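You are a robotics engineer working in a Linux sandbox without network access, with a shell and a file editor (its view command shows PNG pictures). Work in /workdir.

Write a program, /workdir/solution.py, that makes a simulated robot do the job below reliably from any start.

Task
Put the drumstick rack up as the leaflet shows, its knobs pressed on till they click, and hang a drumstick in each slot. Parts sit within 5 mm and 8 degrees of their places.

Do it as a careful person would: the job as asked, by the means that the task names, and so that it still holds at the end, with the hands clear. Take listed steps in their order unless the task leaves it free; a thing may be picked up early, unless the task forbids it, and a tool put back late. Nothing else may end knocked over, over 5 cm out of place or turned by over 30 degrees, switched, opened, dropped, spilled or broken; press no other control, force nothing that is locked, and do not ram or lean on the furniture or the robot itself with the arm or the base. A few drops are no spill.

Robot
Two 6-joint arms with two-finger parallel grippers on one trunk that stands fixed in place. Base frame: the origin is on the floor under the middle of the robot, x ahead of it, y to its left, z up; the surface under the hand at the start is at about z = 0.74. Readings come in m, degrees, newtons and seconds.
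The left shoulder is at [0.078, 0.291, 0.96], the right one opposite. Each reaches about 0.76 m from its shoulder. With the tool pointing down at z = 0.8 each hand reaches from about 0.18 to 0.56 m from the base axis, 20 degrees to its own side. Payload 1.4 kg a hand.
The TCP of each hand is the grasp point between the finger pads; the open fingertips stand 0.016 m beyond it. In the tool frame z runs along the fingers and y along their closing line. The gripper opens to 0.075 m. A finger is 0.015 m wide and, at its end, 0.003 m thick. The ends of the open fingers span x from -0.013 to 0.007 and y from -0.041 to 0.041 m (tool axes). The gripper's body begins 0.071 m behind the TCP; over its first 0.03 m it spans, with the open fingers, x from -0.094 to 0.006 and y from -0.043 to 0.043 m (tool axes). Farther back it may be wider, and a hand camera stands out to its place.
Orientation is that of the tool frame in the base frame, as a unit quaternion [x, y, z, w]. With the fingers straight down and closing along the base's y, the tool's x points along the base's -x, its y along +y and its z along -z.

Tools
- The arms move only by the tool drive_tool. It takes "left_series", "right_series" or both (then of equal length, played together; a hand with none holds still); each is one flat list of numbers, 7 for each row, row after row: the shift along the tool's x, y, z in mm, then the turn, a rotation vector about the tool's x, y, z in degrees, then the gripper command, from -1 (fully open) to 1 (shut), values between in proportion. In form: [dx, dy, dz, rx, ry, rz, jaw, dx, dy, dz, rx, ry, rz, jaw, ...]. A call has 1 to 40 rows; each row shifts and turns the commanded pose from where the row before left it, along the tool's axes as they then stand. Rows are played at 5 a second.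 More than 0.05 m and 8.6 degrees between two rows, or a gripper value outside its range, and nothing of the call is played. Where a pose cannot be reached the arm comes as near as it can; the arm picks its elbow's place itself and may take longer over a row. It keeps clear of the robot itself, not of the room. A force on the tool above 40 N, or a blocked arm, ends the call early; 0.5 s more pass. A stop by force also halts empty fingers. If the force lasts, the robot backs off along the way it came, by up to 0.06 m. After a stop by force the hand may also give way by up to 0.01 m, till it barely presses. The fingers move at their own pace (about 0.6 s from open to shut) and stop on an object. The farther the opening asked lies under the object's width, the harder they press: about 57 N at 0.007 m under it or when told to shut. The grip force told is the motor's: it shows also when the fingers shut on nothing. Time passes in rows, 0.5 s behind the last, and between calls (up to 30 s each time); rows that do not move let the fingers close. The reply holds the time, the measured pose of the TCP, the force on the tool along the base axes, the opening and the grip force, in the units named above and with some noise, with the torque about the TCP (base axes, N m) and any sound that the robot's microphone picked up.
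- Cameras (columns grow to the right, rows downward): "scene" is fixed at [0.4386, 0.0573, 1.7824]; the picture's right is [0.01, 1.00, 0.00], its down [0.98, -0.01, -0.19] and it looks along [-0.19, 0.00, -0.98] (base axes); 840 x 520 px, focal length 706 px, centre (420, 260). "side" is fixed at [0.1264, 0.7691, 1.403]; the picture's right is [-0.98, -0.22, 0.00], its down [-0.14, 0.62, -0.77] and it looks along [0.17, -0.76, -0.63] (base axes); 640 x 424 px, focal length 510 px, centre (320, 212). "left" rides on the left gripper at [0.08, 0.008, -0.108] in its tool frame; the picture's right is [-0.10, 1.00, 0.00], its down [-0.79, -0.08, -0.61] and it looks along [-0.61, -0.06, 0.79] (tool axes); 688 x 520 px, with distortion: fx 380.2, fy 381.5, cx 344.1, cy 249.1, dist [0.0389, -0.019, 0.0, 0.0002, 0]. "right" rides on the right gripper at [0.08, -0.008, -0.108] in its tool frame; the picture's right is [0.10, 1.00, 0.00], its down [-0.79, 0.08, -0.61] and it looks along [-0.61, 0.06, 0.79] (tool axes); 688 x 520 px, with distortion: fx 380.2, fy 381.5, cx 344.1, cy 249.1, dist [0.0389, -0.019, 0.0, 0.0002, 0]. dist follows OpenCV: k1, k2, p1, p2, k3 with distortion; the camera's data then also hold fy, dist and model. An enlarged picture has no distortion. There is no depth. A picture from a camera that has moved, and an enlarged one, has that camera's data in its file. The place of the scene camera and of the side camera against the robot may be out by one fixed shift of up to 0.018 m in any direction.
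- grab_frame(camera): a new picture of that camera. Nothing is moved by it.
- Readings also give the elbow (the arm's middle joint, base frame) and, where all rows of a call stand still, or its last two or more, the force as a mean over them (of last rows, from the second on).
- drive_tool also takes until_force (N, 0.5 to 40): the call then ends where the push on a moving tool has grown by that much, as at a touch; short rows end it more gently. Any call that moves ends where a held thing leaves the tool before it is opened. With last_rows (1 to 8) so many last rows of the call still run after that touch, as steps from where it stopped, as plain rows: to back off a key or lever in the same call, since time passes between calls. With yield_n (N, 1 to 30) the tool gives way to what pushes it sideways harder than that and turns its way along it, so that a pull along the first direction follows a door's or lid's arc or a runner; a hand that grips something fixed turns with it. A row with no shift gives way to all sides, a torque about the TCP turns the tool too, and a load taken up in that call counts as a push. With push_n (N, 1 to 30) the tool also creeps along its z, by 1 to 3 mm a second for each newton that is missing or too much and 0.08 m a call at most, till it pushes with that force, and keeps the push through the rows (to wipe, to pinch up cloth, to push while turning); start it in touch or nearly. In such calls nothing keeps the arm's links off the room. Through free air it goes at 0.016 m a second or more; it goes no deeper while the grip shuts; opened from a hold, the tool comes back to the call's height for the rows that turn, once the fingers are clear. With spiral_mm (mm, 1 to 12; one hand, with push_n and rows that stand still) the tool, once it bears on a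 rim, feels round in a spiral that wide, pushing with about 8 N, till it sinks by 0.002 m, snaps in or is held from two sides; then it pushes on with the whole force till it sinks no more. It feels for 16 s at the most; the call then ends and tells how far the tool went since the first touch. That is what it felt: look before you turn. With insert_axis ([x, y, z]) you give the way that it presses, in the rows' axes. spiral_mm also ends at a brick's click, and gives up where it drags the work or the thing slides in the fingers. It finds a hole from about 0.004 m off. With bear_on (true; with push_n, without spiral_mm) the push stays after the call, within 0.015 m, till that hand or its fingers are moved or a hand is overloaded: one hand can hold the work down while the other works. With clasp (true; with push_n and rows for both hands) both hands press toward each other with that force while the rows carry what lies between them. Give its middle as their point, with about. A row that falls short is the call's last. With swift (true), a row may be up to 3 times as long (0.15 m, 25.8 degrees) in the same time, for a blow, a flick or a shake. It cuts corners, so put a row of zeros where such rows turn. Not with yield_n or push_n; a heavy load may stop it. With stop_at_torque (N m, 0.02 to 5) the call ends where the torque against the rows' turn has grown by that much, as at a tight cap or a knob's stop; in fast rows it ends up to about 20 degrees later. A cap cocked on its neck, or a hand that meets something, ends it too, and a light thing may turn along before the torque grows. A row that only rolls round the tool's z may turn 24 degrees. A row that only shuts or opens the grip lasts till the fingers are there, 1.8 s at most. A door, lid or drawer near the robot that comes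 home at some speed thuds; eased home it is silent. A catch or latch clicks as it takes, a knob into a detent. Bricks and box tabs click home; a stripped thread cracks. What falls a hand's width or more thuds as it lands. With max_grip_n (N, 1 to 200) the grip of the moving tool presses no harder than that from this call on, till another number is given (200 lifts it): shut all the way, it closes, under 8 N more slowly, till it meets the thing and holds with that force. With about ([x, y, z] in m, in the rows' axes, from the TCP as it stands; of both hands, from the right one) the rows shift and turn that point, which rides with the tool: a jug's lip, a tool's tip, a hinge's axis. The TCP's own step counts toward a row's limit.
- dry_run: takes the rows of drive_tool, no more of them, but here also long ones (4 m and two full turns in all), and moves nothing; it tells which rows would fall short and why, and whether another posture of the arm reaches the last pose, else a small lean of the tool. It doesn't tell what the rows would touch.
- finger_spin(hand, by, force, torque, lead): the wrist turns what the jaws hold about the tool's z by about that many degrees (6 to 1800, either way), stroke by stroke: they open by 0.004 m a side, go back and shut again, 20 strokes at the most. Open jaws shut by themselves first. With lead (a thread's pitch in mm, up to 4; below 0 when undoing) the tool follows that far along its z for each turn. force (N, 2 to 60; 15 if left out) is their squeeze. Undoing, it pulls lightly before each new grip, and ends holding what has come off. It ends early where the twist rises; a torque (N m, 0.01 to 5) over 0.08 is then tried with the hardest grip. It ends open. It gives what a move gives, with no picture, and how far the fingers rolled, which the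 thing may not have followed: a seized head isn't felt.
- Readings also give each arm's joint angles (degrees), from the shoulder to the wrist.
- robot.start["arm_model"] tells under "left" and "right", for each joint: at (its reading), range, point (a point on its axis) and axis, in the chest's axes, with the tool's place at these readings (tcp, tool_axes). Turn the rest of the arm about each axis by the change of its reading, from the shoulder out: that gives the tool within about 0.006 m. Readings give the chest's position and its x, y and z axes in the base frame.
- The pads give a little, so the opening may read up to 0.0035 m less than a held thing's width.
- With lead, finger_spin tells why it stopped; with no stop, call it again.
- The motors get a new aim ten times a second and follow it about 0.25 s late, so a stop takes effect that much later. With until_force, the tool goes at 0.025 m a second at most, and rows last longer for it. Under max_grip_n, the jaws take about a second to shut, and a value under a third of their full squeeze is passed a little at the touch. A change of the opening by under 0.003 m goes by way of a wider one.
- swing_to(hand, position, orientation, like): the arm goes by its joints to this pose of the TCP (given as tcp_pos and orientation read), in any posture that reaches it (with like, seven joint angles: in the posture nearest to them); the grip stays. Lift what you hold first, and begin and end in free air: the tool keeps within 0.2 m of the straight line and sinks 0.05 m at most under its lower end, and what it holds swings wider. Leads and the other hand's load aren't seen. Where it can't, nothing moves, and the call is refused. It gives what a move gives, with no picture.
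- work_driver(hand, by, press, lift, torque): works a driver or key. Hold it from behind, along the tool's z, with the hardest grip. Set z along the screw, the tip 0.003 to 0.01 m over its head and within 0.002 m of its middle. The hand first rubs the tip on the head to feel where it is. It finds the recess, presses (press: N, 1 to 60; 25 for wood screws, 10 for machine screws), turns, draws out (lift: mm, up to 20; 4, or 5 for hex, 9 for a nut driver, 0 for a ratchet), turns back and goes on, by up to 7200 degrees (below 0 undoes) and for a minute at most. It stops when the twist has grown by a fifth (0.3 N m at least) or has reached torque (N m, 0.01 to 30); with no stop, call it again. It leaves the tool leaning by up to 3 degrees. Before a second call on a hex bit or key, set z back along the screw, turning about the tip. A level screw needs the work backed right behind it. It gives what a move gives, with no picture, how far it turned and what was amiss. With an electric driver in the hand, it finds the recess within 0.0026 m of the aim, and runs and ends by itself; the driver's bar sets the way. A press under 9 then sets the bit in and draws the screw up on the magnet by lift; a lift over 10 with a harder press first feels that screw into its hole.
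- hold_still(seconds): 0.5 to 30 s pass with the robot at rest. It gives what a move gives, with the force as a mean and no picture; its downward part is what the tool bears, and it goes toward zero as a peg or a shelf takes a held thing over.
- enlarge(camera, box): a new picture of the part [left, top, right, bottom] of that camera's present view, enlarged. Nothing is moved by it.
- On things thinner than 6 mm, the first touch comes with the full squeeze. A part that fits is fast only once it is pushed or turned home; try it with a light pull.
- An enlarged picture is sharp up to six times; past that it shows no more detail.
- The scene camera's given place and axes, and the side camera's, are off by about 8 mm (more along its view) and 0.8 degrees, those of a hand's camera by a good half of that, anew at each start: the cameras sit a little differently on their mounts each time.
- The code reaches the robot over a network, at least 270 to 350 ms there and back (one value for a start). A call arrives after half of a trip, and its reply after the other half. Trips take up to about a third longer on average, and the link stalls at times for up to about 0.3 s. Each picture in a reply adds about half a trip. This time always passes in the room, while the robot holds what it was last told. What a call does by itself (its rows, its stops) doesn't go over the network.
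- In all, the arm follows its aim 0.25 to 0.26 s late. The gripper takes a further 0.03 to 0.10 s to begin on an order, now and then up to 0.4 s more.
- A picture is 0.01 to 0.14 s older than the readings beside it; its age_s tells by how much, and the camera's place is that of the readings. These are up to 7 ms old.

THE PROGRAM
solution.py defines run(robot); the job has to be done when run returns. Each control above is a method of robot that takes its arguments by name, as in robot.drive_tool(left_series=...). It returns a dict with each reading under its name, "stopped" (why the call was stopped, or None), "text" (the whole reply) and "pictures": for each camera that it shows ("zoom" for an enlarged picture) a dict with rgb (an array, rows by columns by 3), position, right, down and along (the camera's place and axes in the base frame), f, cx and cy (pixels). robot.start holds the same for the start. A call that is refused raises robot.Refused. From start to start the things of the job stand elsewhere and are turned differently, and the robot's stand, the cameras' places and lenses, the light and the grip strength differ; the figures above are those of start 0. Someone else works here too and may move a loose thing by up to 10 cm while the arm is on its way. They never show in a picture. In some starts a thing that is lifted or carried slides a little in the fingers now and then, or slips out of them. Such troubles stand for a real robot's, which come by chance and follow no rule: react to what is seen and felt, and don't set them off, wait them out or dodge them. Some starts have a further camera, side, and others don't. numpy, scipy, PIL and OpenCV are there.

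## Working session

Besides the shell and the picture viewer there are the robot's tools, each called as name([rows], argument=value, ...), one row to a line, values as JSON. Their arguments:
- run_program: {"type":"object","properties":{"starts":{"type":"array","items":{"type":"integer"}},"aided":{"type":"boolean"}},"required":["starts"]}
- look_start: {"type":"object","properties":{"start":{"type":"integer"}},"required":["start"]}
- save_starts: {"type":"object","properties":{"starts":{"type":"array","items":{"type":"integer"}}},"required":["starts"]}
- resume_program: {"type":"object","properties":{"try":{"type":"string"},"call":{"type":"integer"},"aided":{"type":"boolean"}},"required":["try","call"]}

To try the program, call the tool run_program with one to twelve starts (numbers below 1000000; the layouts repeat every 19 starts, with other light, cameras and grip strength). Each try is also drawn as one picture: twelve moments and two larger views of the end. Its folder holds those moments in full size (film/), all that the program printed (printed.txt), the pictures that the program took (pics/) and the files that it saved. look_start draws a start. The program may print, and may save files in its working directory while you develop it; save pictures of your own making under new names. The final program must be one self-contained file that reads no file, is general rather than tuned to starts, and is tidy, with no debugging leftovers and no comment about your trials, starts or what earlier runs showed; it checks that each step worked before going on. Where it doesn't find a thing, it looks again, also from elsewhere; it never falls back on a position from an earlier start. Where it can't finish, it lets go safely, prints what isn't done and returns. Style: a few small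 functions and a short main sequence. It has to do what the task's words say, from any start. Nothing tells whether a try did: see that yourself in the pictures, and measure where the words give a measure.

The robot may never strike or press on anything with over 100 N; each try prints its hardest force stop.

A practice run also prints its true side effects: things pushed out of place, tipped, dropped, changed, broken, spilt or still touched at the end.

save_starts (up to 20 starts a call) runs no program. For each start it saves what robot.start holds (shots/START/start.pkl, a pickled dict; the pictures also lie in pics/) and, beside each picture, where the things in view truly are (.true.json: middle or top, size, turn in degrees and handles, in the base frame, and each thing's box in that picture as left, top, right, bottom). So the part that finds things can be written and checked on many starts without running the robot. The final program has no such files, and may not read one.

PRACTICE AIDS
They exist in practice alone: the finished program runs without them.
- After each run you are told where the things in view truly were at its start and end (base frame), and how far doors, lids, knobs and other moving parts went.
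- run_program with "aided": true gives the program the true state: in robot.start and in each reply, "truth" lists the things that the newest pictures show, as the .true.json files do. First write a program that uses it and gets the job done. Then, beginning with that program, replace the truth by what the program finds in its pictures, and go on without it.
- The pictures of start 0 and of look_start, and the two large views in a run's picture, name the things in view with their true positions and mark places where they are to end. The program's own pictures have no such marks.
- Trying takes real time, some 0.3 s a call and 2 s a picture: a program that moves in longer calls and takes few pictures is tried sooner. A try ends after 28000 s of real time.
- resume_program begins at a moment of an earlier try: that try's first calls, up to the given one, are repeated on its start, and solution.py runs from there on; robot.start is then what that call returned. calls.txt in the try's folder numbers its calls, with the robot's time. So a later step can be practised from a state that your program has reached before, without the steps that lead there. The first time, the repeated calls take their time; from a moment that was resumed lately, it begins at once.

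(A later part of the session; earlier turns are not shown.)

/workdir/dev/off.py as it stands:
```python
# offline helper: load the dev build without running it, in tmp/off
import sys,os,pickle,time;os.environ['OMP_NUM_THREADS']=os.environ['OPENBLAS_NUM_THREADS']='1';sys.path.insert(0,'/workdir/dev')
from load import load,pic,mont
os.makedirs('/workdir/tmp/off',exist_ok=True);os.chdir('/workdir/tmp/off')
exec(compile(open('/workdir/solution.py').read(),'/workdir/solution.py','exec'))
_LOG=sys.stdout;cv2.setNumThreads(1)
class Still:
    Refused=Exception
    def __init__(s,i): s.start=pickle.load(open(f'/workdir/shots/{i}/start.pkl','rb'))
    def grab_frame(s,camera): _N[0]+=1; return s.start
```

```bash
cd /workdir; cat src/60* src/65*
```

```text
# ---------------------------------------------------------------- the rack

# How a part goes on the rack: the height of its seat over the underside of what bears it; its way
# to the seat; the points where it enters and how well these must be known; how closely it sits.
Fitting = collections.namedtuple("Fitting", "height way mouths tolerance doubt")
PIN_LENGTH = POST_LENGTH - POST_SHOULDER
FITTINGS = {
    "post": Fitting(SOCKET_FLOOR, np.outer((54, 39, 32.5, 24, 9), Z), [(0, 0, SOCKET_TOP - SOCKET_FLOOR)],
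                    0.6, (0.3, 0.3, 0.3, 0.3, 0.3, 0)),
    "bar": Fitting(SOCKET_FLOOR + POST_SHOULDER, np.outer((50, 31, 23.5, 13, 1), Z),
                   [(0, y, PIN_LENGTH) for y in POST_Y], 0.7, (1.2, 1.2, 0.4, 0.15, 0.5, 0.4)),
    "knob": Fitting(POST_SHOULDER + BAR_THICK, np.outer((36, 20, 13.5, 4), Z), [(0, 0, PIN_LENGTH - BAR_THICK)],
                    0.6, (0.7, 0.7, 1.2, 0.5, 0.5, 0)),
    "drumstick": Fitting(BAR_THICK + 6, [(-64, 0, 12), (-44, 0, 7), (-32, 0, 7), (-12, 0, 7), (1, 0, 4)],
                         [(-10, 0, 0)], 1.0, (3, 1.5, 0.7, 1.5, 2.5, 3)),
}
SPINS = {"post": range(0, 360, 5), "bar": [0], "knob": range(0, 360, 10), "drumstick": [0, 180]}


class Seat(collections.namedtuple("Seat", "name kind y below", defaults=[None])):
    """A place on the rack for a thing of one kind, y along the pan or the thing in the seat below."""

    def base(self, cell):
        return self.below.occupant(cell) if self.below else next(iter(cell.all("pan")), None)

    def pose(self, cell):
        return self.base(cell).pose @ shift([0, self.y, FITTINGS[self.kind].height])

    def ways(self, cell):
        way = self.pose(cell) @ [shift(place) for place in FITTINGS[self.kind].way]
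        return [way @ turn(Z * spin) for spin in SPINS[self.kind]]

    def misfit(self, cell, thing, offset=0):
        """How far a thing is from the seat, at the points where it enters."""
        points = np.array(FITTINGS[self.kind].mouths) * Y
        return norm(apply(inv(self.pose(cell)) @ thing.pose, points) - points - offset, axis=1).max()

    def occupant(self, cell):
        things = cell.rack if self.base(cell) else []
        return next((t for t in things if t.kind == self.kind and self.misfit(cell, t) < 26), None)

    def done(self, cell):
        thing = self.occupant(cell)
        return thing and self.misfit(cell, thing) < 4.5 and (thing in cell.fitted or self.kind != "knob")


POSTS = [Seat(f"{side} post", "post", y) for side, y in zip(SIDE, POST_Y)]
BAR = Seat("bar", "bar", 0)
KNOBS = [Seat(f"{side} knob", "knob", 0, post) for side, post in zip(SIDE, POSTS)]
SLOTS = [Seat(f"drumstick {k} from the right", "drumstick", y, BAR) for k, y in enumerate(SLOT_Y, 1)]
SEATS = [*POSTS, BAR, *KNOBS, *SLOTS]


# ---------------------------------------------------------------- finding things

COUNTS = {"board": 1, "pan": 1, "tray": 1, "bar": 1, "post": 2, "knob": 2, "drumstick": 5}
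LANDMARKS = ("bar", "board", "pan", "tray")
# For each kind: the ways it can rest on the board, each with the headings to try.
RESTS = {
    "board": [(np.eye(4), range(-21, 22, 3))],
    "pan": [(np.eye(4), range(-40, 41, 4))],
    "tray": [(np.eye(4), range(-40, 41, 5))],
    "bar": [(shift(Z * 6), range(0, 360, 4))],
    "post": [(frame(Z * 12, X, Y) @ shift(-Z * 80), range(0, 360, 5))],
    "knob": [(np.eye(4), [0]), (frame(Z * 11, X, Y) @ shift(-Z * 10), range(0, 360, 20)),
             (frame(Z * KNOB_HEIGHT, -Z, Y), [0])],
    "drumstick": [(frame(Z * 21, X - 0.07 * Z, Y) @ shift(Z * 54), range(0, 360, 8))],
}
LYING_DOUBT = {**dict.fromkeys(LANDMARKS, (8, 8, 0.2, 0.03, 0.03, 3)), "bar": (6, 6, 6, 2, 4, 3),
               "post": (6, 6, 7, 3, 3, 3), "knob": (5, 5, 1.5, 0.5, 0.5, 10), "drumstick": (6, 6, 4, 4, 4, 5)}
GRIP_DOUBT = (2, 0.4, 2, 1, 5, 1)
FLIPS = {"post": frame(Z * POST_LENGTH, -Z, Y), "knob": frame(Z * KNOB_HEIGHT, -Z, Y)}
# Where a hand looks, to its side of the board's middle; from how far; its yaw, pitch and roll.
VIEWPOINTS = ((200, 430, 5, 12, 0), (60, 330, 45, 35, 10), (220, 300, -35, 3, 0), (100, 270, 10, 25, 45))


def leeway(cell, thing):
    """What moves when a thing strays from where it is thought to be, and about how far."""
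    if thing in cell.loads:
        return thing.parent, 2.5 * np.array(GRIP_DOUBT)
    if thing.parent is cell.level:
        return thing, np.array(LYING_DOUBT[thing.kind])
    return thing, 2.5 * np.array(FITTINGS[thing.kind].doubt)


def follow(cell, thing, views, flip=np.eye(4), gain=0.12):
    """Notes it, and says so, if the views show a thing clearly better some way off or flipped."""
    for view in views:
        view.shade(cell.limbs + [other for other in cell.things if other is not thing])
    mover, doubt = leeway(cell, thing)
    before, near = mover.state, align(views, [thing], 0 * doubt, mover)
    mover.state = before @ flip
    far = align(views, [thing], doubt, mover)
    log("strayed?", thing.kind, round(near, 2), round(far, 2), twist_between(before, mover.state), "YES" * bool(far > max(near + gain, 0.5)))
    if not (strayed := far > max(near + gain, 0.5)):
        mover.state = before
    else:
        cell.belief.track(mover, doubt / 2)
        cell.belief.fit(views, [thing])
    return strayed


def expect(cell, *things):
    if cell.belief.match(*things, benefit=1) < 0.36:
        raise Setback(f"the {things[0].kind} is not where it should be")


def confirm(cell, thing, *views):
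    """Studies the views; it is a setback if they show that the thing is not about where it was."""
    cell.study(*views)
    follow(cell, thing, views)
    if thing.kind in FLIPS and thing.parent is cell.level and follow(cell, thing, views, FLIPS[thing.kind], 0.07):
        raise Setback(f"the {thing.kind} lies the other way round")
    expect(cell, thing)


def lookalikes(cell, kind):
    """The known edges, seen from above, that could be taken for a thing of this kind."""
    return cKDTree(cloud_tree(cell.things * (kind == "post")).data[:, :2])


def candidates(cell, views, kind, margin):
    """Likely poses of a loose thing, up to margin beside the board, each with a handicap."""
    corners = np.array([(0, -800), (760, 800)]) if kind == "board" or not cell.all("board") else cell.board.cloud()[:, :2]
    area = corners.min(0) - margin, corners.max(0) + margin
    for rank, (rest, yaws) in enumerate(RESTS[kind]):
        for pose in spot(views, kind, cell.level.pose @ rest, yaws, area, lookalikes(cell, kind))[:COUNTS[kind] + 3]:
            yield pose, 0.15 * (rank > 0)
            if kind == "post":
                yield pose @ FLIPS[kind], 0


def sightings(cell, views, kind, margin):
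    """Things of a kind that the views may show, loose or on the rack: their match, body and seat."""
    taken = lookalikes(cell, kind)
    for pose, handicap in candidates(cell, views, kind, margin):
        thing = Body(kind, pose)
        match = align(views, [thing], LYING_DOUBT[kind])
        yield match - handicap - np.mean(taken.query(thing.cloud()[:, :2])[0] < 8) / 2, thing, None
    for seat in SEATS:
        if seat.kind == kind and seat.base(cell):
            thing = Body(kind, seat.pose(cell))
            yield align(views, [thing], 2.5 * np.array(FITTINGS[kind].doubt)) - 0.05, thing, seat


def search_kind(cell, views, kind, margin):
    """Decides anew where the things of a kind are; what is known has a head start, most of all on the rack."""
    known = [thing for thing in cell.all(kind) if thing not in cell.loads]
    cell.things = [thing for thing in cell.things if thing not in known]
    for view in views:
        view.shade(cell.things)
    found = [(align(views, [thing], np.zeros(6), benefit=1) + (0.1 if thing.parent is cell.level else 0.25), thing, None)
             for thing in known]
    found += sightings(cell, views, kind, margin)
    found = [(match - 0.04 * len(cell.missed(thing)), thing, seat) for match, thing, seat in found]
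    log(kind, [(round(float(m), 2), *t.point().round().astype(int).tolist(), "K" * (t in known) + "S" * bool(s)) for m, t, s in sorted(found, key=lambda entry: -entry[0])][:2*COUNTS[kind]+3])
    for match, thing, seat in sorted(found, key=lambda entry: -entry[0]):
        apart = all(norm(thing.middle() - other.middle()) > 18 for other in cell.all(kind))
        if match > 0.55 and apart and len(cell.all(kind)) < COUNTS[kind]:
            cell.things.append(thing)
            if seat:
                cell.put(thing, cell.pan, FITTINGS[kind].doubt)
            elif thing not in known:
                cell.lay(thing)
    if kind in ("board", "pan") and not cell.all(kind):
        cell.things += known
    for thing in (thing for thing in cell.things if thing.parent in known):
        thing.parent = cell.pan


def search(cell, views, kinds, margin=10):
    """Looks for the things of these kinds in frozen views, up to margin beside the board."""
    for view in views:
        view.shade(cell.things)
        align([view], [t for t in cell.things if t not in cell.loads], (4, 4, 4, 0.5, 0.5, 0.5), view.camera)
    for kind in kinds:
        search_kind(cell, views, kind, margin)


def overview(cell, number):
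    """Frozen views of the board from one of the pairs of viewpoints, by the hands that are free."""
    aside, distance, yaw, pitch, roll = VIEWPOINTS[number]
    views = []
    for arm in (arm for arm in cell.arms if not arm.load):
        s = SIDE[arm.hand]
        tool = arm.looking(cell.board.point(20, -s * aside), distance, s * yaw, pitch, s * roll)
        if Room(cell, arm).carry(FULL_OPENING).gap_at(tool) > 2 * SAFE_GAP:
            arm.jaw = FULL_OPENING
            travel(cell, arm, tool)
            views.append(snapshot(cell, arm.camera))
    return views


def snapshot(cell, camera, points=None):
    view = cell.picture(camera, points)
    cell.study(view)
    return view.frozen(cell.limbs)


def survey(cell):
    """Finds the things, and learns the arms' errors by looking at them in several postures."""
    for arm in cell.arms:
        glide(cell, arm, parked(arm), pace=0.7)
    views = [cell.picture(camera) for camera in cell.wide]
    views[0].shade(cell.limbs[1:])
    align(views[:1], [cell.pedestal], SCENE_DOUBT, cell.scene)
    for kind in ("bar", "pan"):
        for pose, _ in list(candidates(cell, [views[0].frozen(cell.limbs)], kind, 0))[:1]:
            cell.things.append(Body(kind, pose))
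            cell.lay(cell.things[-1])
    cell.study(views[0])
    cell.study(*views)
    views = [view.frozen(cell.limbs) for view in views]
    search(cell, views, LANDMARKS)
    search(cell, views + overview(cell, 0), COUNTS)
    for number in range(1, len(VIEWPOINTS)):
        overview(cell, number)
    cell.fixtures = [Body(thing.kind + " holder", thing.pose) for thing in cell.all("post") + cell.all("bar")]


def look_again(cell):
    """Takes stock of all things, from more places and farther around while any is missing."""
    for arm in sorted(cell.arms, key=lambda arm: bool(arm.load)):
        travel(cell, arm, parked(arm))
    views = [snapshot(cell, cell.scene)]
    for number in range(len(VIEWPOINTS)):
        views += overview(cell, number)
        search(cell, views, COUNTS, margin=10 + 70 * number)
        if len(cell.things) == sum(COUNTS.values()):
            break


# ---------------------------------------------------------------- looking closely

def watch(cell, arm, target, doubt, weights, sweep):
    """Takes a hand's camera to where a look at the target will shrink this doubt the most, if it can.

    It keeps out of the way of the other arm, which is going to shift by the offsets in sweep.
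    """
    room, other = Room(cell, arm).carry(FULL_OPENING), cell.other(arm)
    room.other = cKDTree(np.vstack([room.other.data + offset for offset in sweep]))
    screens = cloud_tree(body for body in [other, *other.links, cell.pedestal, *cell.things]
                         if norm(body.cloud() - target, axis=1).min() > 22)
    options = []
    for view in itertools.product((200, 260, 340, 430), range(-135, 136, 15), range(5, 70, 15), [0], (-0.5, 0, 0.5)):
        tool = arm.looking(target, *view)
        if (q := arm.joints(tool)) is not None and joint_room(q) > 3:
            sight = apply(tool, arm.camera.state[:3, 3]) - target
            left = inv(inv(doubt) + (np.eye(3) - np.outer(unit(sight), unit(sight))) * (1000 / norm(sight)) ** 2)
            options.append((np.sqrt(np.diag(left) @ weights) + norm((q - arm.q) * LEVERS) / 8000, q, tool, sight))
    usable = (tool for _, q, tool, sight in sorted(options, key=lambda option: option[0])
              if (screens.query(np.linspace(target, target + sight, 50))[0] > np.linspace(4, 25, 50)).all()
              and room.gap(q) > 18)
    for tool in itertools.islice(usable, 0, 60, 3):
        if route(room, tool, 150):
            arm.jaw = FULL_OPENING
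            log("watch", arm.hand, "from", apply(tool, arm.camera.state[:3, 3]) - target)
            travel(cell, arm, tool)
            return True
    return False


def sight_in(cell, arm, thing, base, targets, tolerances, sweep=(0,)):
    """Looks from several sides till the thing's place at these points of the base is known that well."""
    weights = 1 / np.square(tolerances)
    for _ in range(3):
        doubts = [(point, cell.belief.between(thing, base, point)) for point in targets]
        point, doubt = max(doubts, key=lambda entry: np.diag(entry[1]) @ weights)
        log("doubt", thing.kind, np.sqrt(np.diag(doubt)))
        if np.diag(doubt) @ weights < 1 or not watch(cell, arm, point, doubt, weights / weights.max(), sweep):
            break
        around = point + 10 * Z + 40 * np.r_[np.eye(3), -np.eye(3)]
        confirm(cell, thing, cell.picture(arm.camera), cell.picture(arm.camera, around))
        expect(cell, *cell.rack)
```

```bash
cd /workdir; cat src/70* src/80*
```

```text
# ---------------------------------------------------------------- picking up and putting down

# The place on the thing and its width there, how much wider the fingers open, the hand's turn
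# relative to the thing as it lies, how far toward the fingertips the place lies, and, if the
# thing is to swing down in a light grip as it is lifted, the hand's pitch when it hangs.
Grasp = collections.namedtuple("Grasp", "place width spare yaw pitch depth hang", defaults=[0])
Choice = collections.namedtuple("Choice", "ease arm thing grasp", defaults=[0, None, None, None])

PITCHES = (-38, -30, -24, -20, -17, -14, -11, -8, -5, 0, 6, 12, 20, 28, 37, 46)
GRASP_RANGES = {
    "post": [(np.outer((80, 90, 70, 99, 60), Z), [12], [16], (0, 180), PITCHES, (8.5, 12.5))],
    "bar": [([(-11, 26.5, 4.5), (-11, -26.5, 4.5)], [35], [13], (0, 180), PITCHES, (8, 13.5)),
            ([(0, 26.5, 4.5), (0, -26.5, 4.5)], [48], [13], (90, -90), PITCHES, (9, 13.5))],
    "knob": [([Z * 11], [22], [14], range(0, 360, 15), PITCHES, [9])],
    "drumstick": [([Z], [24], [9], (0, 180), PITCHES, [8], (15, 25, 35))],
}
LIFT, HOIST = shift(Z * 45), shift(Z * 145)
LIGHT_GRIP, FULL_GRIP = 4, 200
# How far off its way a thing may lean, and how it is tilted when it is put down.
LEANS = {"drumstick": (0, 7, -7, 14, -14)}
LANDINGS = {"drumstick": shift(-Z * 90) @ turn(-Y * 35) @ shift(Z * 90)}


def upright(thing):
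    return abs(thing.axis[2]) > 0.7


def liking(grasp):
    return (1 - abs(grasp.pitch) / 200) * (1 - grasp.hang / 400) * 8 / grasp.depth


def grasps(thing):
    """The grasps that suit a thing as it lies, the best liked first."""
    options = [Grasp(*values) for ranges in GRASP_RANGES[thing.kind] for values in itertools.product(*ranges)]
    options = [g._replace(hang=0) for g in options] if upright(thing) else [g for g in options if g.yaw % 180 == 0]
    return sorted(options, key=liking, reverse=True)


def grasp_pose(thing, grasp):
    _, across, up = thing.pose[:3, :3].T
    if not upright(thing):
        across, up = np.cross(Z, up), Z - up[2] * up * (not grasp.hang)
    return (frame(thing.point(*grasp.place), up * np.sign(up[2]), across)
            @ tool_pose(0, grasp.yaw, grasp.pitch) @ shift(-Z * grasp.depth))


def lifted(thing, grasp):
    """The tool's pose once the thing has been picked up, and that pose as seen from the thing."""
    if not grasp.hang:
        return LIFT @ grasp_pose(thing, grasp), inv(thing.pose) @ grasp_pose(thing, grasp)
    return (HOIST @ grasp_pose(thing, grasp._replace(pitch=grasp.hang)),
            tool_pose(grasp.place, 0, grasp.hang) @ shift(-Z * grasp.depth))


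def ease(room, tools, least):
    """How comfortably the tool can take all these poses; zero if no more than the least asked."""
    postures, worst = [], 14
    for tool in tools:
        postures.append(room.arm.joints(tool))
        if postures[-1] is None or (worst := min(worst, joint_room(postures[-1]))) <= least:
            return 0
    for q in postures[::-1]:
        if (worst := min(worst, 3 * room.gap(q))) <= least:
            return 0
    return worst


def best_way(room, ways, hold, least=0):
    """The easiest of some ways of the held thing, with its ease; the fingers open level and leave upward."""
    best = 0, None
    for way in (way for way in ways if abs(way[-1, 2] @ hold[:, 1]) < 0.3):
        best = max(best, (ease(room, [*way, LIFT @ way[-1]] @ hold, max(best[0], least)), way), key=lambda e: e[0])
    return best


def choose_grasp(cell, things, ways, least=1.5):
    """The easiest choice for picking one of the things up and taking it along one of the ways."""
    best = Choice()
    for thing, arm in itertools.product(things, cell.arms):
        room, missed = Room(cell, arm, [thing], alone=True), cell.missed(thing)
        for grasp in grasps(thing):
            tool, (raised, hold) = grasp_pose(thing, grasp), lifted(thing, grasp)
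            luck = np.prod([0.5 if (old.yaw, old.depth) == (grasp.yaw, grasp.depth) else 0.8 for old in missed])
            needed = max(best.ease / luck, least) / liking(grasp)
            room.carry(grasp.width + (-4 if grasp.hang else grasp.spare))
            if picking := ease(room, [raised, LIFT @ tool, tool], needed):
                if placing := best_way(room, ways, hold, needed)[0]:
                    best = Choice(min(picking, placing) * liking(grasp) * luck, arm, thing, grasp)
    log("grasp", best[0], best[1] and (best[1].hand, best[2].kind, best[2].point()), best[3] and tuple(best[3]))
    return best


def check_load(cell, arm, *cameras):
    """Looks at the held thing, which may have slid in the fingers."""
    confirm(cell, arm.load, *(cell.picture(camera) for camera in (arm.camera, *cameras)))


def take_hold(cell, arm, thing, grasp):
    """Grips a thing, looking at it on the way in."""
    cell.misses.append((thing.middle(), grasp))
    arm.jaw, arm.grasp = grasp.width + grasp.spare, grasp
    approach(cell, arm, [LIFT @ grasp_pose(thing, grasp), grasp_pose(thing, grasp), lifted(thing, grasp)[0]])
    for height, within in ((27, 5), (0, 1)):
        confirm(cell, thing, cell.picture(arm.camera))
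        if Room(cell, arm, [thing]).gap_at(grasp_pose(thing, grasp)) < -4:
            raise Setback(f"the {thing.kind} has got out of the hand's reach")
        settle(cell, arm, shift(Z * height) @ grasp_pose(thing, grasp), within)
    log("at grasp", twist_between(arm.pose, grasp_pose(thing, grasp)), arm.force)
    set_jaw(cell, arm, 0, max_grip_n=LIGHT_GRIP if grasp.hang else FULL_GRIP)
    log("opening", arm.opening, arm.force)
    if not -5 < arm.opening - grasp.width < 2.5:
        raise Setback(f"the fingers missed the {thing.kind}")
    cell.misses.pop()
    arm.load = thing
    cell.put(arm.grip, arm, GRIP_DOUBT, arm.pose @ shift(Z * grasp.depth))
    cell.put(thing, arm.grip, np.zeros(6), arm.pose @ inv(lifted(thing, grasp)[1]))


def pick(cell, arm, thing, grasp):
    rise = inv(grasp_pose(thing, grasp)) @ lifted(thing, grasp)[0]
    take_hold(cell, arm, thing, grasp)
    glide(cell, arm, arm.pose @ rise, pace=0.2, wait=3)
    if grasp.hang:
        set_jaw(cell, arm, 0, max_grip_n=FULL_GRIP)
    check_load(cell, arm)


def holding(arm, pose):
    """The tool's pose at which the held thing has this pose."""
    return pose @ inv(arm.load.pose) @ arm.pose


def way_for_load(cell, arm, ways):
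    """The easiest of the ways for the thing as it is held, or None."""
    room, hold = Room(cell, arm, alone=True).carry(arm.grasp.width + arm.grasp.spare), holding(arm, np.eye(4))
    found = (best_way(room, ways @ turn(Y * lean), hold)[1] for lean in LEANS.get(arm.load.kind, [0]))
    return next((way for way in found if way is not None), None)


def carry_to(cell, arm, ways):
    """Brings the held thing to the beginning of one of the ways, and returns that way."""
    for _ in range(3):
        if (way := way_for_load(cell, arm, ways)) is None:
            raise Setback(f"the {arm.load.kind} cannot be brought to its place in this grip")
        approach(cell, arm, holding(arm, way))
        cell.belief.track(arm.grip, GRIP_DOUBT)
        before = arm.grip.state
        check_load(cell, arm)
        if norm(twist_between(before, arm.grip.state)) < 5:
            break
    return way


def let_go(cell, arm):
    arm.load = None
    set_jaw(cell, arm, arm.grasp.width + arm.grasp.spare)
    glide(cell, arm, LIFT @ arm.pose, pace=0.2)


def free_places(cell, thing, near):
    """Poses in which a thing could rest clear of all else, those near a point first."""
    kind, places = thing.kind, []
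    others = cKDTree(cloud_tree(t for t in [*cell.things, *cell.fixtures, cell.pedestal] if t is not thing).data[:, :2])
    spots = apply(cell.board.pose, list(itertools.product(range(-100, 101, 25), range(-375, 376, 30), [0])))
    spots = spots[(np.abs(apply(inv(cell.pan.pose), spots)[:, :2]) > (60, 172)).any(1)]
    for (rest, yaws), point in itertools.product(RESTS[kind][:2], spots):
        for yaw in range(0, 360, 45) if len(yaws) > 1 else yaws:
            cloud = Body(kind, pose := shift(point) @ turn(Z * yaw) @ rest).cloud()
            if others.query(cloud[::7, :2], distance_upper_bound=25)[0].min() > 25:
                places.append(shift(Z * (point[2] - cloud[:, 2].min())) @ pose)
    jitter = np.random.default_rng(0)
    return sorted(places, key=lambda pose: norm(pose[:3, 3] - near) - 300 * pose[2, 2] + jitter.normal(0, 50))


def ways_down(kind, place):
    way = np.array([LIFT @ place, shift(Z * 2) @ place]) @ LANDINGS.get(kind, np.eye(4))
    return [way @ turn(Z * spin) for spin in SPINS[kind]]


def put_down(cell, arm, places):
    thing = arm.load
    way = carry_to(cell, arm, [way for place in places for way in ways_down(thing.kind, place)])
    with contextlib.suppress(Setback):
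        settle(cell, arm, holding(arm, way[-1]), 2)
    cell.lay(thing)
    let_go(cell, arm)


def relay(cell, thing, ways):
    """Moves a thing to where it is easily picked up for these ways; tells whether that was possible."""
    cell.things.remove(thing)
    for place in free_places(cell, thing, ways[0][0][:3, 3] * (0.7, 0.3, 1))[:40]:
        choice = choose_grasp(cell, [thing], ways_down(thing.kind, place), 3)
        if choice.arm and choose_grasp(cell, [Body(thing.kind, place)], ways, 4).arm:
            cell.things.append(thing)
            pick(cell, *choice[1:])
            put_down(cell, choice.arm, [place])
            return True
    cell.things.append(thing)
    return False


def fetch(cell, kind, ways):
    """Picks up a loose thing of this kind, so that it can go along one of the ways; returns the arm."""
    if not cell.loose(kind):
        raise Setback(f"no loose {kind} is to be seen")
    for thing in cell.loose(kind):
        sight_in(cell, cell.left if thing.middle()[1] > 0 else cell.right, thing, cell.board, [thing.middle()], (9, 9, 1.5))
    choice = choose_grasp(cell, cell.loose(kind), ways)
    thing = choice.thing or cell.loose(kind)[0]
    if choice.ease < 4 * 0.5 ** len(cell.missed(thing)) and relay(cell, thing, ways):
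        choice = choose_grasp(cell, cell.loose(kind), ways)
    if not choice.arm:
        raise Setback(f"no {kind} can be reached")
    pick(cell, *choice[1:])
    return choice.arm


# ---------------------------------------------------------------- putting the rack up

def line_up(cell, arm, seat):
    """Carries the held thing to the mouth of its seat; returns the rest of its way, seen from there."""
    fitting, origin, helper = FITTINGS[seat.kind], seat.pose(cell), cell.other(arm)
    way = inv(origin) @ carry_to(cell, arm, seat.ways(cell))
    sweep = apply(origin, way[:, :3, 3]) - apply(origin, way[0, :3, 3])
    look = functools.partial(sight_in, cell, helper, arm.load, seat.base(cell), apply(origin, fitting.mouths), sweep=sweep)
    look(fitting.tolerance * np.r_[1.1, 1.1, 2])
    guide(cell, arm, seat, way[1], 1.5)
    check_load(cell, arm, helper.camera)
    look((1.5, 1.5, 3))
    guide(cell, arm, seat, way[2], 1.3 * fitting.tolerance)
    return way


def guide(cell, arm, seat, pose, within):
    """Feels the held thing's way to a pose as seen from its seat."""
    points = apply(inv(holding(arm, np.eye(4))), np.array(FITTINGS[seat.kind].mouths) * Y)
    try: #DEV
     settle(cell, arm, holding(arm, seat.pose(cell) @ pose), within, points)
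    finally: log("guide", pose[:3, 3], twist_between(seat.pose(cell) @ pose, arm.load.pose), "F", arm.force) #DEV


def press_home(cell, arm):
    """Presses the held knob down till it clicks, or else as hard as is safe, and eases off again."""
    for _ in range(6):
        if cell.sounds or arm.force[2] > 25:
            break
        glide(cell, arm, shift(-Z * 3.5) @ arm.pose, pace=0.05, wait=2)
        log("press", arm.force)
    if arm.force[2] > 8:
        glide(cell, arm, shift(Z * arm.force[2] / 4) @ arm.pose, pace=0.1)


def put_in(cell, arm, seat, way):
    """Moves the held thing into its seat; if it does not go in, it is drawn back."""
    cell.sounds.clear()
    try:
        for pose in way[3:]:
            guide(cell, arm, seat, pose, 2)
        if seat.kind == "knob":
            press_home(cell, arm)
        check_load(cell, arm, cell.other(arm).camera)
        expect(cell, *cell.rack)
        log("misfit", seat.misfit(cell, arm.load, way[-1][:3, 3]), seat.misfit(cell, arm.load), cell.belief.match(*cell.rack, benefit=1))
        if seat.misfit(cell, arm.load, way[-1][:3, 3]) > 8:
            raise Setback(f"the {seat.name} did not go into its place")
        if seat.kind == "knob" and not cell.sounds and seat.misfit(cell, arm.load) > 1.8:
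            raise Setback(f"the {seat.name} did not click")
    except Setback:
        for pose in way[2::-1] if arm.opening > 3 else []:
            guide(cell, arm, seat, pose, 4)
        raise


def release(cell, arm, seat):
    """Lets go of the thing in its seat, and looks whether it stays there."""
    thing = arm.load
    for part in cell.rack[1:]:
        cell.belief.fade(part, 0.8, FITTINGS[part.kind].doubt)
    cell.put(thing, cell.pan, FITTINGS[seat.kind].doubt, seat.pose(cell))
    cell.fitted.add(thing)
    let_go(cell, arm)
    confirm(cell, thing, *(cell.picture(each.camera) for each in cell.arms))
    log("INSTALLED", seat.name, seat.misfit(cell, thing), twist_between(seat.pose(cell), thing.pose))


def install(cell, seat):
    """Brings a thing to its seat, or sets one right that is nearly there."""
    arm = next((arm for arm in cell.arms if arm.load), None)
    if not arm and seat.occupant(cell):
        choice = choose_grasp(cell, [seat.occupant(cell)], [way[-1:] for way in seat.ways(cell)], 0)
        if not (arm := choice.arm):
            raise Setback(f"the {seat.name} cannot be set right")
        take_hold(cell, *choice[1:])
        way = inv(seat.pose(cell)) @ min(seat.ways(cell), key=lambda way: norm(way[-1] - arm.load.pose))
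        way[3:] = way[-1]
    else:
        arm = arm or fetch(cell, seat.kind, seat.ways(cell))
        way = line_up(cell, arm, seat)
    put_in(cell, arm, seat, way)
    release(cell, arm, seat)


def back_off(cell):
    """Notes what has slipped away, opens fingers that hold nothing, and lifts the hands clear."""
    for arm in cell.arms:
        if arm.load and arm.opening < 3:
            cell.things.remove(arm.load)
            arm.load = None
        if not arm.load and not arm.jaw:
            set_jaw(cell, arm, min(arm.opening + arm.grasp.spare, FULL_OPENING))
        if Room(cell, arm).gap(arm.q) < SAFE_GAP:
            glide(cell, arm, LIFT @ arm.pose, pace=0.2, until_force=15)


def empty_hands(cell):
    for arm in (arm for arm in cell.arms if arm.load):
        put_down(cell, arm, free_places(cell, arm.load, arm.point())[:150])


def open_seats(cell):
    return [seat for seat in SEATS if not seat.done(cell)]


def recover(cell, afresh):
    """Gets the hands clear, looks at everything anew, and puts down what cannot go on as it is held."""
    back_off(cell)
    for arm in cell.arms:
        cell.belief.fade(arm, 0.99, ARM_DOUBT)
    look_again(cell)
    for arm, seat in itertools.product((arm for arm in cell.arms if arm.load), open_seats(cell)[:1]):
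        if afresh or seat.kind != arm.load.kind or way_for_load(cell, arm, seat.ways(cell)) is None:
            empty_hands(cell)


def assemble(cell):
    """Works through the seats in the leaflet's order, looking anew after each setback and at the end."""
    setbacks, unsure = collections.Counter(), False
    while unsure or open_seats(cell):
        seat = next(iter(open_seats(cell)), None)
        try:
            if unsure:
                recover(cell, afresh=setbacks[seat] % 4 == 3)
            else:
                save(cell) #DEV
                install(cell, seat)
            unsure = not unsure and not open_seats(cell)
        except (Setback, cell.robot.Refused) as setback:
            print("Setback:", setback)
            log("SETBACK", setback)
            setbacks[seat], unsure = setbacks[seat] + 1, True
            if setbacks[seat] > 4:
                return


def withdraw(cell):
    """Leaves the hands empty and clear."""
    for step in (back_off, empty_hands):
        with contextlib.suppress(Setback):
            step(cell)
    for arm in cell.arms:
        with contextlib.suppress(Setback):
            if arm.load:
                drop = arm.load.cloud()[:, 2].min() - cell.level.point()[2]
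                glide(cell, arm, shift(-Z * drop) @ arm.pose, until_force=8)
                cell.lay(arm.load)
                let_go(cell, arm)
            travel(cell, arm, parked(arm))


def run(robot):
    cell = restore(robot) #DEV
    if not cell: #DEV
     cell = Cell(robot)
     survey(cell)
    assemble(cell)
    withdraw(cell)
    for seat in open_seats(cell):
        print(f"Not done: the {seat.name}")
```

```bash
cd /workdir; cat dev/rec.py dev/mock.py dev/replay.py dev/sub.py tmp/surv.py
```

```text
import pickle as _pickle, time as _time, traceback as _tb, cv2 as _cv2
_LOG=open('log.txt','w',buffering=1); _REC=open('rec.pkl','wb'); _N=[0,0.0]
np.set_printoptions(precision=2,suppress=True,linewidth=170)
_TRUTH={}
_MID={'post':(80,'rack post'),'bar':(4.5,'slotted bar'),'knob':(10,'post knob'),'drumstick':(-53.6,'chicken drumstick'),'pan':(17,'drip pan')}
def log(*a): print('[%d %.0fs]'%tuple(_N),*a,file=_LOG)
def note(kind,**k): _pickle.dump((kind,_N[0],k,None),_REC); _REC.flush()
def _pack(r):
    r=dict(r); r['pictures']={c:{**p,'rgb':_cv2.imencode('.jpg',p['rgb'][...,::-1],[_cv2.IMWRITE_JPEG_QUALITY,98,_cv2.IMWRITE_JPEG_SAMPLING_FACTOR,_cv2.IMWRITE_JPEG_SAMPLING_FACTOR_444])[1]} for c,p in r.get('pictures',{}).items()}
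    return r
class _Rec:
    def __init__(s,robot):
        s._r=robot; s.start=robot.start; s.Refused=robot.Refused; s.spent={}
        _pickle.dump(('start',0,{},_pack(robot.start)),_REC)
    def __getattr__(s,name):
        def call(**k):
            t=_time.time(); _N[0]+=1
            r=getattr(s._r,name)(**k)
            a=s.spent.setdefault(name,[0,0]); a[0]+=1; a[1]=round(a[1]+_time.time()-t,1)
            _N[1]=r.get('time_s',_N[1])
            _pickle.dump((name,_N[0],k,_pack(r)),_REC); _REC.flush()
            extra={a:b for a,b in r.items() if not a.startswith(('left_','right_','chest','left joints','right joints')) and a not in('text','time_s','pictures','truth') and b}
            if r.get('truth'): _TRUTH[_N[0]]=r['truth']
            if extra: log('   reply',name,extra)
            return r
        return call
def _overlay(view,bodies):
    im=np.clip(view.rgb,0,255).astype('u1')
    for b in bodies:
        for s in b.solids:
            if not s.colour: continue
            P,px,n,d=view.contour(b,s)
            if not len(P): continue
            hit=Outline(view,b,s,np.eye(6),np.zeros((6,6))).pull(0)[2]>.5
            for p,h in zip(px,hit): _cv2.circle(im,tuple(np.int32(p*16)),14,(0,255,0) if h else (0,0,255),-1,_cv2.LINE_AA,4)
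    return im
_study=Cell.study; _picture=Cell.picture
def _pic(c,*a,**k):
    v=_picture(c,*a,**k); v.n=_N[0]; return v
def _st(c,*views,**k):
    before={b:b.pose for b in c.arms+c.things}; t=_time.time()
    r=_study(c,*views,**k)
    for v in views:
        im=_overlay(v,c.things+[c.pedestal]); _cv2.putText(im,str(getattr(v,'n',0)),(4,22),0,.8,(255,0,255),2)
        _cv2.imwrite('v%03d.jpg'%getattr(v,'n',0),im[...,::-1])
    log('  study',[v.camera.kind for v in views],' '.join('%s:%.2f'%(b.kind[:4],c.belief.match(b)) for b in c.things if c.belief.match(b)>0),
        ' '.join('%s%s'%(a.hand[0].upper(),(a.point()-before[a][:3,3]).round(1).tolist()) for a in c.arms),'%.1fs'%(_time.time()-t))
    T=[t for v in views for t in _TRUTH.get(getattr(v,'n',0),[])];o=[]
    for b in c.things:
        if b.kind in _MID and c.belief.match(b)>0:
            E=[(b.point(0,0,_MID[b.kind][0])-np.array(t['centre'])*1000,t) for t in T if t['name']==_MID[b.kind][1]]
            if E:
                e,t=min(E,key=lambda e:norm(e[0]))
                if 2.5<norm(e)<30 or b.parent.kind=='grip': o.append('%s%s'%(b.kind[:4],e.round(1).tolist())+(' yaw %s tilt %s (est %.0f)'%(t['yaw'],t.get('tilt'),angle(b.axis,Z)) if b.parent is not c.level else ''))
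    for a in c.arms:
        if a.load: o.append('GRIP %s'%twist_between(shift(Z*a.grasp.depth),a.grip.state).round(1).tolist())
    if o: log('     err',*o)
    return r
Cell.study=_st; Cell.picture=_pic
_run=run
def run(robot):
    r=_Rec(robot); t=_time.time()
    try: _run(r)
    except Exception: log(_tb.format_exc()); print("EXC",_tb.format_exc().splitlines()[-1])
    finally: log('real %.0f s'%(_time.time()-t),r.spent,'cpu %.0f'%_time.process_time())
def save(cell):
    """dev: store the cell so that resume_program can go on from this call"""
    cell.drive(cell.left,STILL)
    bodies=[];ids={}
    def enc(v):
        if isinstance(v,(Body,Belief,View)):
            if id(v) not in ids:
                ids[id(v)]=len(bodies);bodies.append(None);i=ids[id(v)]
                bodies[i]=(type(v).__name__,{k:enc(x) for k,x in v.__dict__.items() if k not in('solids','hits','rgb','depths','backdrop')})
            return ('@',ids[id(v)])
        if isinstance(v,set): return ('S',[enc(x) for x in v])
        if isinstance(v,list): return ('L',[enc(x) for x in v])
        if isinstance(v,dict): return ('D',[(enc(k),enc(x)) for k,x in v.items()])
        if isinstance(v,Grasp): return ('G',tuple(v))
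        return ('V',v)
    top={k:enc(v) for k,v in cell.__dict__.items() if k!='robot'};top['misses']=('V',[])
    _pickle.dump((top,bodies),open('cell_%d.pkl'%round(_N[1]*10),'wb'));log('SAVED call',_N[0])
def restore(robot):
    import glob
    f=sorted(glob.glob('/workdir/runs/*/cell_%d.pkl'%round(robot.start['time_s']*10)))
    if not f: return None
    top,bodies=_pickle.load(open(f[-1],'rb'));objs=[object.__new__(globals()[n]) for n,_ in bodies]
    def dec(e):
        t,v=e
        return objs[v] if t=='@' else {dec(x) for x in v} if t=='S' else Grasp(*v) if t=='G' else [dec(x) for x in v] if t=='L' else {dec(k):dec(x) for k,x in v} if t=='D' else v
    for o,(n,d) in zip(objs,bodies):
        o.__dict__.update({k:dec(v) for k,v in d.items()})
        if isinstance(o,Body): o.solids=SHAPES.get(o.kind,[])
    cell=object.__new__(Cell);cell.__dict__.update({k:dec(v) for k,v in top.items()});cell.robot=robot
    for a in cell.arms: a.read(robot.start)
    log('restored',f[-1]);return cell
# kinematic mock robot with a crude renderer: python dev/mock.py LAYOUT... ; env DROP=n,n (grasp numbers that get dropped), MOVE=n
import os;os.environ['OMP_NUM_THREADS']=os.environ['OPENBLAS_NUM_THREADS']='1'
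exec(open('/workdir/dev/off.py').read());cv2.setNumThreads(1)
COL={'yellow':(200,170,50),'steel':(165,165,170),'chrome':(165,165,170),'red':(190,60,60),'black':(35,35,35),'bore':(40,40,40),'skin':(205,150,125),None:(45,45,48)}
class Mock:
    class Refused(Exception): pass
    def __init__(s,i):
        import json
        s.rng=np.random.default_rng(i);s.s0=pickle.load(open(f'/workdir/shots/{i%19}/start.pkl','rb'));s.t=0;s.grasps=0
        s.drop=[int(x) for x in os.environ.get('DROP','').split(',') if x]
        th={}
        for c in ('scene','side','left','right'):
            for t in json.load(open(f'/workdir/shots/{i%19}/pics/000_{c}.true.json'))['things']: th[t['name'],tuple(t['centre'])]=t
        b=np.array([t['centre'] for t in th.values() if 'board' in t['name']][0])*1000;b[2]=754
        s.things=[Body('board',shift(b)),Body('pan',shift(b+[50,-20,0])),Body('tray',shift(b+[0,290,0])),Body('bar',shift(b+[-95,-20,8]))]+[Body('post',frame(b+[-30,y,16],X,Y)) for y in(-250,-315)]
        K=[np.array(t['centre'])*1000-10*Z for t in th.values() if 'knob' in t['name']]+[b+[-100,-390,0]]
        s.things+=[Body('knob',shift(k)) for k in K[:2]]
        s.things+=[Body('drumstick',shift(b+[x,y,0])@turn(Z*a)@RESTS['drumstick'][0][0]) for x,y,a in((-97,309,-87),(-46,271,86),(2,309,-88),(44,271,95),(98,309,-92))]
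        s.arms={h:Arm(h,s.s0) for h in SIDE}
        for a in s.arms.values():
            a.step(a.state,s.rng.normal(0,.8,30)*ARM_DOUBT);a.camera.state=nudged(a.told_mount,s.rng.normal(0,1,6)*[3,3,3,.3,.3,.3])
        s.scene=Body('scene',nudged(told_pose(s.s0['pictures']['scene']),s.rng.normal(0,1,6)*[9,9,9,.5,.5,.5]))
        s.start={**s.reply(),'pictures':{c:s.shot(c) for c in('scene','left','right')}}
    def reply(s,**k):
        r={'stopped':None,'text':'','time_s':s.t}
        for h,a in s.arms.items(): r.update({h+'_tcp_pos':a.reading[:3,3]/1000,h+'_orientation':Rotation.from_matrix(a.reading[:3,:3]).as_quat(),h+'_opening':a.opening/1000,h+'_wrist_force':[0,0,0],h+'_grip_force':0})
        return {**r,**k}
    def shot(s,c,box=None):
        s.t+=1.2;p={k:v for k,v in s.s0['pictures'][c].items() if k not in('dist','fy')};H,W=p['rgb'].shape[:2]
        if c in s.arms: T=s.arms[c].reading@s.arms[c].told_mount;p.update(position=T[:3,3]/1000,down=T[:3,1],along=T[:3,2])
        if box: k=W/(box[2]-box[0]);p.update(f=p['f']*k,cx=(p['cx']-box[0])*k,cy=(p['cy']-box[1])*k)
        v=View(p,s.arms[c].camera if c in s.arms else s.scene);im=np.full((2*H,2*W,3),205,'u1');F=[];Ci=inv(v.camera.pose)
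        def add(P,col,z=None):
            L=apply(Ci,P)
            if L[:,2].max()<25: return
            if L[:,2].min()<25:
                Q=[]
                for a,b in zip(L,np.roll(L,-1,0)):
                    if a[2]>=25: Q.append(a)
                    if (a[2]>=25)!=(b[2]>=25): Q.append(a+(b-a)*(25-a[2])/(b[2]-a[2]))
                L=np.array(Q)
            F.append((z or L[:,2].mean(),np.int32(np.clip(((v.centre+v.f*L[:,:2]/L[:,2:])*2+.5),-3e4,3e4)*16),col))
        for n,b in enumerate(s.things+[Body('pedestal')]+[x for a in s.arms.values() for x in(a,*a.links)]):
            T=b.pose;eye=apply(inv(T),v.camera.point())
            for so in b.solids:
                fr=so.facing(eye)>0;flat=not so.hides and so.colour!='bore'
                for P in apply(T,so.quads[fr[1:-1]]): add(P,tuple(c*(.75 if b.kind in('pan','post') else .9) for c in COL[so.colour]),1e5-n if flat else None)
                for P in apply(T,so.a[[0,-1]][fr[[0,-1],0]]): add(P,COL[so.colour],1e5-n if flat else apply(Ci,P)[:,2].mean()-5 if so.colour=='bore' else None)
        for z,P,col in sorted(F,key=lambda f:-f[0]): cv2.fillPoly(im,[P],col,8,4)
        p['rgb']=cv2.resize(im,(W,H),interpolation=cv2.INTER_AREA);return p
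    def grab_frame(s,camera): return {'pictures':{camera:s.shot(camera)}}
    def enlarge(s,camera,box): return {'pictures':{'zoom':s.shot(camera,box)}}
    def rest(s,t):
        H={'post':4,'bar':144,'knob':153,'drumstick':159}
        for k,y in [(e.kind,e.y+(e.below.y if e.below else 0)) for e in SEATS]:
            p=s.things[1].point(0,y,H[k])
            if k==t.kind and norm(t.point()-p)<14: t.state=frame(p,Z,t.pose[:3,1])
    def fall(s,t):
        rests=RESTS[t.kind];p=t.middle();p[2]=754;b=s.things[0].point();t.parent=None
        for k in range(300):
            t.state=shift(p+np.r_[s.rng.normal(0,20+k/2,2),0])@turn(Z*s.rng.uniform(-180,180)*(.08 if t.kind=='bar' else 1))@rests[s.rng.integers(len(rests))][0]
            t.state=shift(Z*(754-t.cloud()[:,2].min()))@t.state
            if cloud_tree([o for o in s.things if o is not t]).query(t.cloud())[0].min()>8 and (abs(t.cloud()-b)[:,:2]<[150,440]).all(): break
        log('MOCK fell',t.kind,t.point()-b,t.axis)
    def drive_tool(s,**k):
        out={}
        for h,a in s.arms.items():
            if h+'_series' not in k: continue
            R=np.reshape(k[h+'_series'],(-1,7));assert 0<len(R)<=40 and norm(R[:,:3],axis=1).max()<50 and norm(R[:,3:6],axis=1).max()<8.6 and abs(R[:,6]).max()<=1
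            s.t+=.8+.2*len(R);o=s.arms['left' if h=='right' else 'right'];tree=cloud_tree([t for t in s.things if t is not a.load]+[o,*o.links]);worst=99
            for n,r in enumerate(R):
                a.stand(a.reading@nudged(np.eye(4),r[:6]))
                if joint_room(a.q)<-2: log('MOCK joint limit',h,a.q)
                want=37.5*(1-r[6])
                if a.load and want>a.opening: a.load.state=a.load.pose;a.load.parent=None;log('MOCK released',a.load.kind,apply(inv(s.things[1].pose),a.load.point()),a.load.axis);s.rest(a.load);a.load=None
                if not a.load:
                    for t in s.things[3:]:
                        L=apply(inv(a.pose),t.cloud());L=L[(L[:,0]<7)&(L[:,0]>-22+L[:,2])&(L[:,2]<16)&(L[:,2]>-30)&(abs(L[:,1])<a.opening/2)]
                        if len(L) and np.ptp(L[:,1])>want:
                            t.state=shift(-Y*(L[:,1].max()+L[:,1].min())/2)@inv(a.pose)@t.pose;t.parent=a;a.load=t;want=np.ptp(L[:,1])-1;s.grasps+=1;break
                    a.opening=want;a.solids=gripper_solids(round(want))
                s.light=k.get('max_grip_n',0)==4 if 'max_grip_n' in k else getattr(s,'light',0)
                if s.light and a.load and a.load.point()[2]>880: a.load.state=inv(a.pose)@frame(a.load.point(),Z,a.load.pose[:3,1])
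                worst=min(worst,tree.query(a.cloud(),distance_upper_bound=20)[0].min(),a.cloud()[:,2].min()-752)
                if a.load and s.grasps in s.drop and n>6: s.fall(a.load);a.load=None;a.opening=0;a.solids=gripper_solids(0);out['stopped']='dropped';break
            if worst<2: log('MOCK near miss',h,round(worst,1))
            if a.load and a.load.kind=='knob' and 140<apply(inv(s.things[1].pose),a.load.point())[2]<154: out['heard']='snap'
        return s.reply(**out)
if __name__=='__main__':
    for i in sys.argv[1:]:
        os.system('rm -f v*.jpg');_N[:]=0,0;_LOG=open(f'log{i}.txt','w',buffering=1);m=Mock(int(i));run(m)
        print(i,'calls',_N[0],'sim s',round(m.t),[(t.kind[:4],*apply(inv(m.things[1].pose),t.point()).round().astype(int).tolist()) for t in m.things[3:]])
# replays a recorded try through the present build, whatever the arguments: python dev/replay.py RUN [last call]
exec(open('/workdir/dev/off.py').read())
class Done(BaseException): pass
class Replay:
    class Refused(Exception): pass
    def __init__(s,d,last=10**9):
        s.R=[r for r in load(d) if r[3] is not None];s.k=1;s.last=last;s.start=s.un(s.R[0][3]);s.prev=s.start
    def un(s,r): return {**r,'pictures':{c:pic(r,c) for c in r['pictures']}}
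    def drive_tool(s,**k):
        if s.k>=len(s.R) or s.k>s.last: raise Done
        if s.R[s.k][0]=='drive_tool': s.prev=s.un(s.R[s.k][3]);s.k+=1
        _N[0]=s.k-1;return s.prev
    def grab_frame(s,camera,box=None):
        while s.k<len(s.R) and not(s.R[s.k][2].get('camera')==camera and ('box' in s.R[s.k][2])==(box is not None)):
            if s.R[s.k][0]=='drive_tool':
                s.prev=s.un(s.R[s.k][3])
                for a in CELL[0].arms: a.read(s.prev)
            s.k+=1
        if s.k>=len(s.R) or s.k>s.last: raise Done
        s.k+=1;_N[0]=s.k-1;return s.un(s.R[s.k-1][3])
    enlarge=grab_frame
CELL=[None];_ci=Cell.__init__
def _init(c,r): CELL[0]=c;_ci(c,r)
Cell.__init__=_init
def replay(d,last=10**9):
    os.system('rm -f v*.jpg')
    try: run(Replay(d,last))
    except Done: pass
    return CELL[0]
if __name__=='__main__':
    c=replay(sys.argv[1],*map(int,sys.argv[2:]))
    print([(t.kind[:4],*t.point().round(1).tolist()) for t in c.things])
def resume(d,call,last=10**9):
    """offline: restore the cell saved at that call, and replay the recorded replies from there"""
    r=Replay(d,last);r.start=r.prev=r.un(r.R[call][3]);r.k=call+1;_N[0]=call
    c=CELL[0]=restore(r);c.robot=_Rec(r);return c
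def sub(p,*pairs):
    import glob
    p=glob.glob('/workdir/src/'+p+'*')[0] if p[0].isdigit() else '/workdir/'+p;s=open(p).read()
    for a,b in zip(pairs[::2],pairs[1::2]):
        if isinstance(a,tuple):
            i=s.index(a[0]);j=s.index(a[1],i+1) if a[1] else len(s);s=s[:i]+b+s[j:]
        else:
            assert s.count(a)==1,(p,s.count(a),a);s=s.replace(a,b)
    open(p,'w').write(s)
import sys;A=sys.argv[1:];__name__='x'
exec(open('/workdir/dev/replay.py').read())
Cell.study=_study
for d in A:
    _LOG=open('/workdir/tmp/off/surv_%s.txt'%d,'w');r=Replay(d);t=time.time();c=Cell(_Rec(r));_N[0]=0;_TRUTH.clear()
    try: survey(c)
    except Done: pass
    T={(t['name'],tuple(t['centre'])) for v in _TRUTH.values() for t in v};E=[]
    for b in c.things:
        if b.kind in _MID: E.append((b.kind,min((b.point(0,0,_MID[b.kind][0])-np.array(p)*1000 for n,p in T if n==_MID[b.kind][1]),key=norm)))
    e0=dict(E)['pan'];print(d,len(c.things),'%.0fs'%(time.time()-t),'pan',e0,' '.join('%s %.1f'%(k[0],norm(e-e0)) for k,e in E),'z doubt',max(c.belief.between(b,c.board,b.middle())[2,2]**.5 for b in c.things).round(2),flush=True)
```

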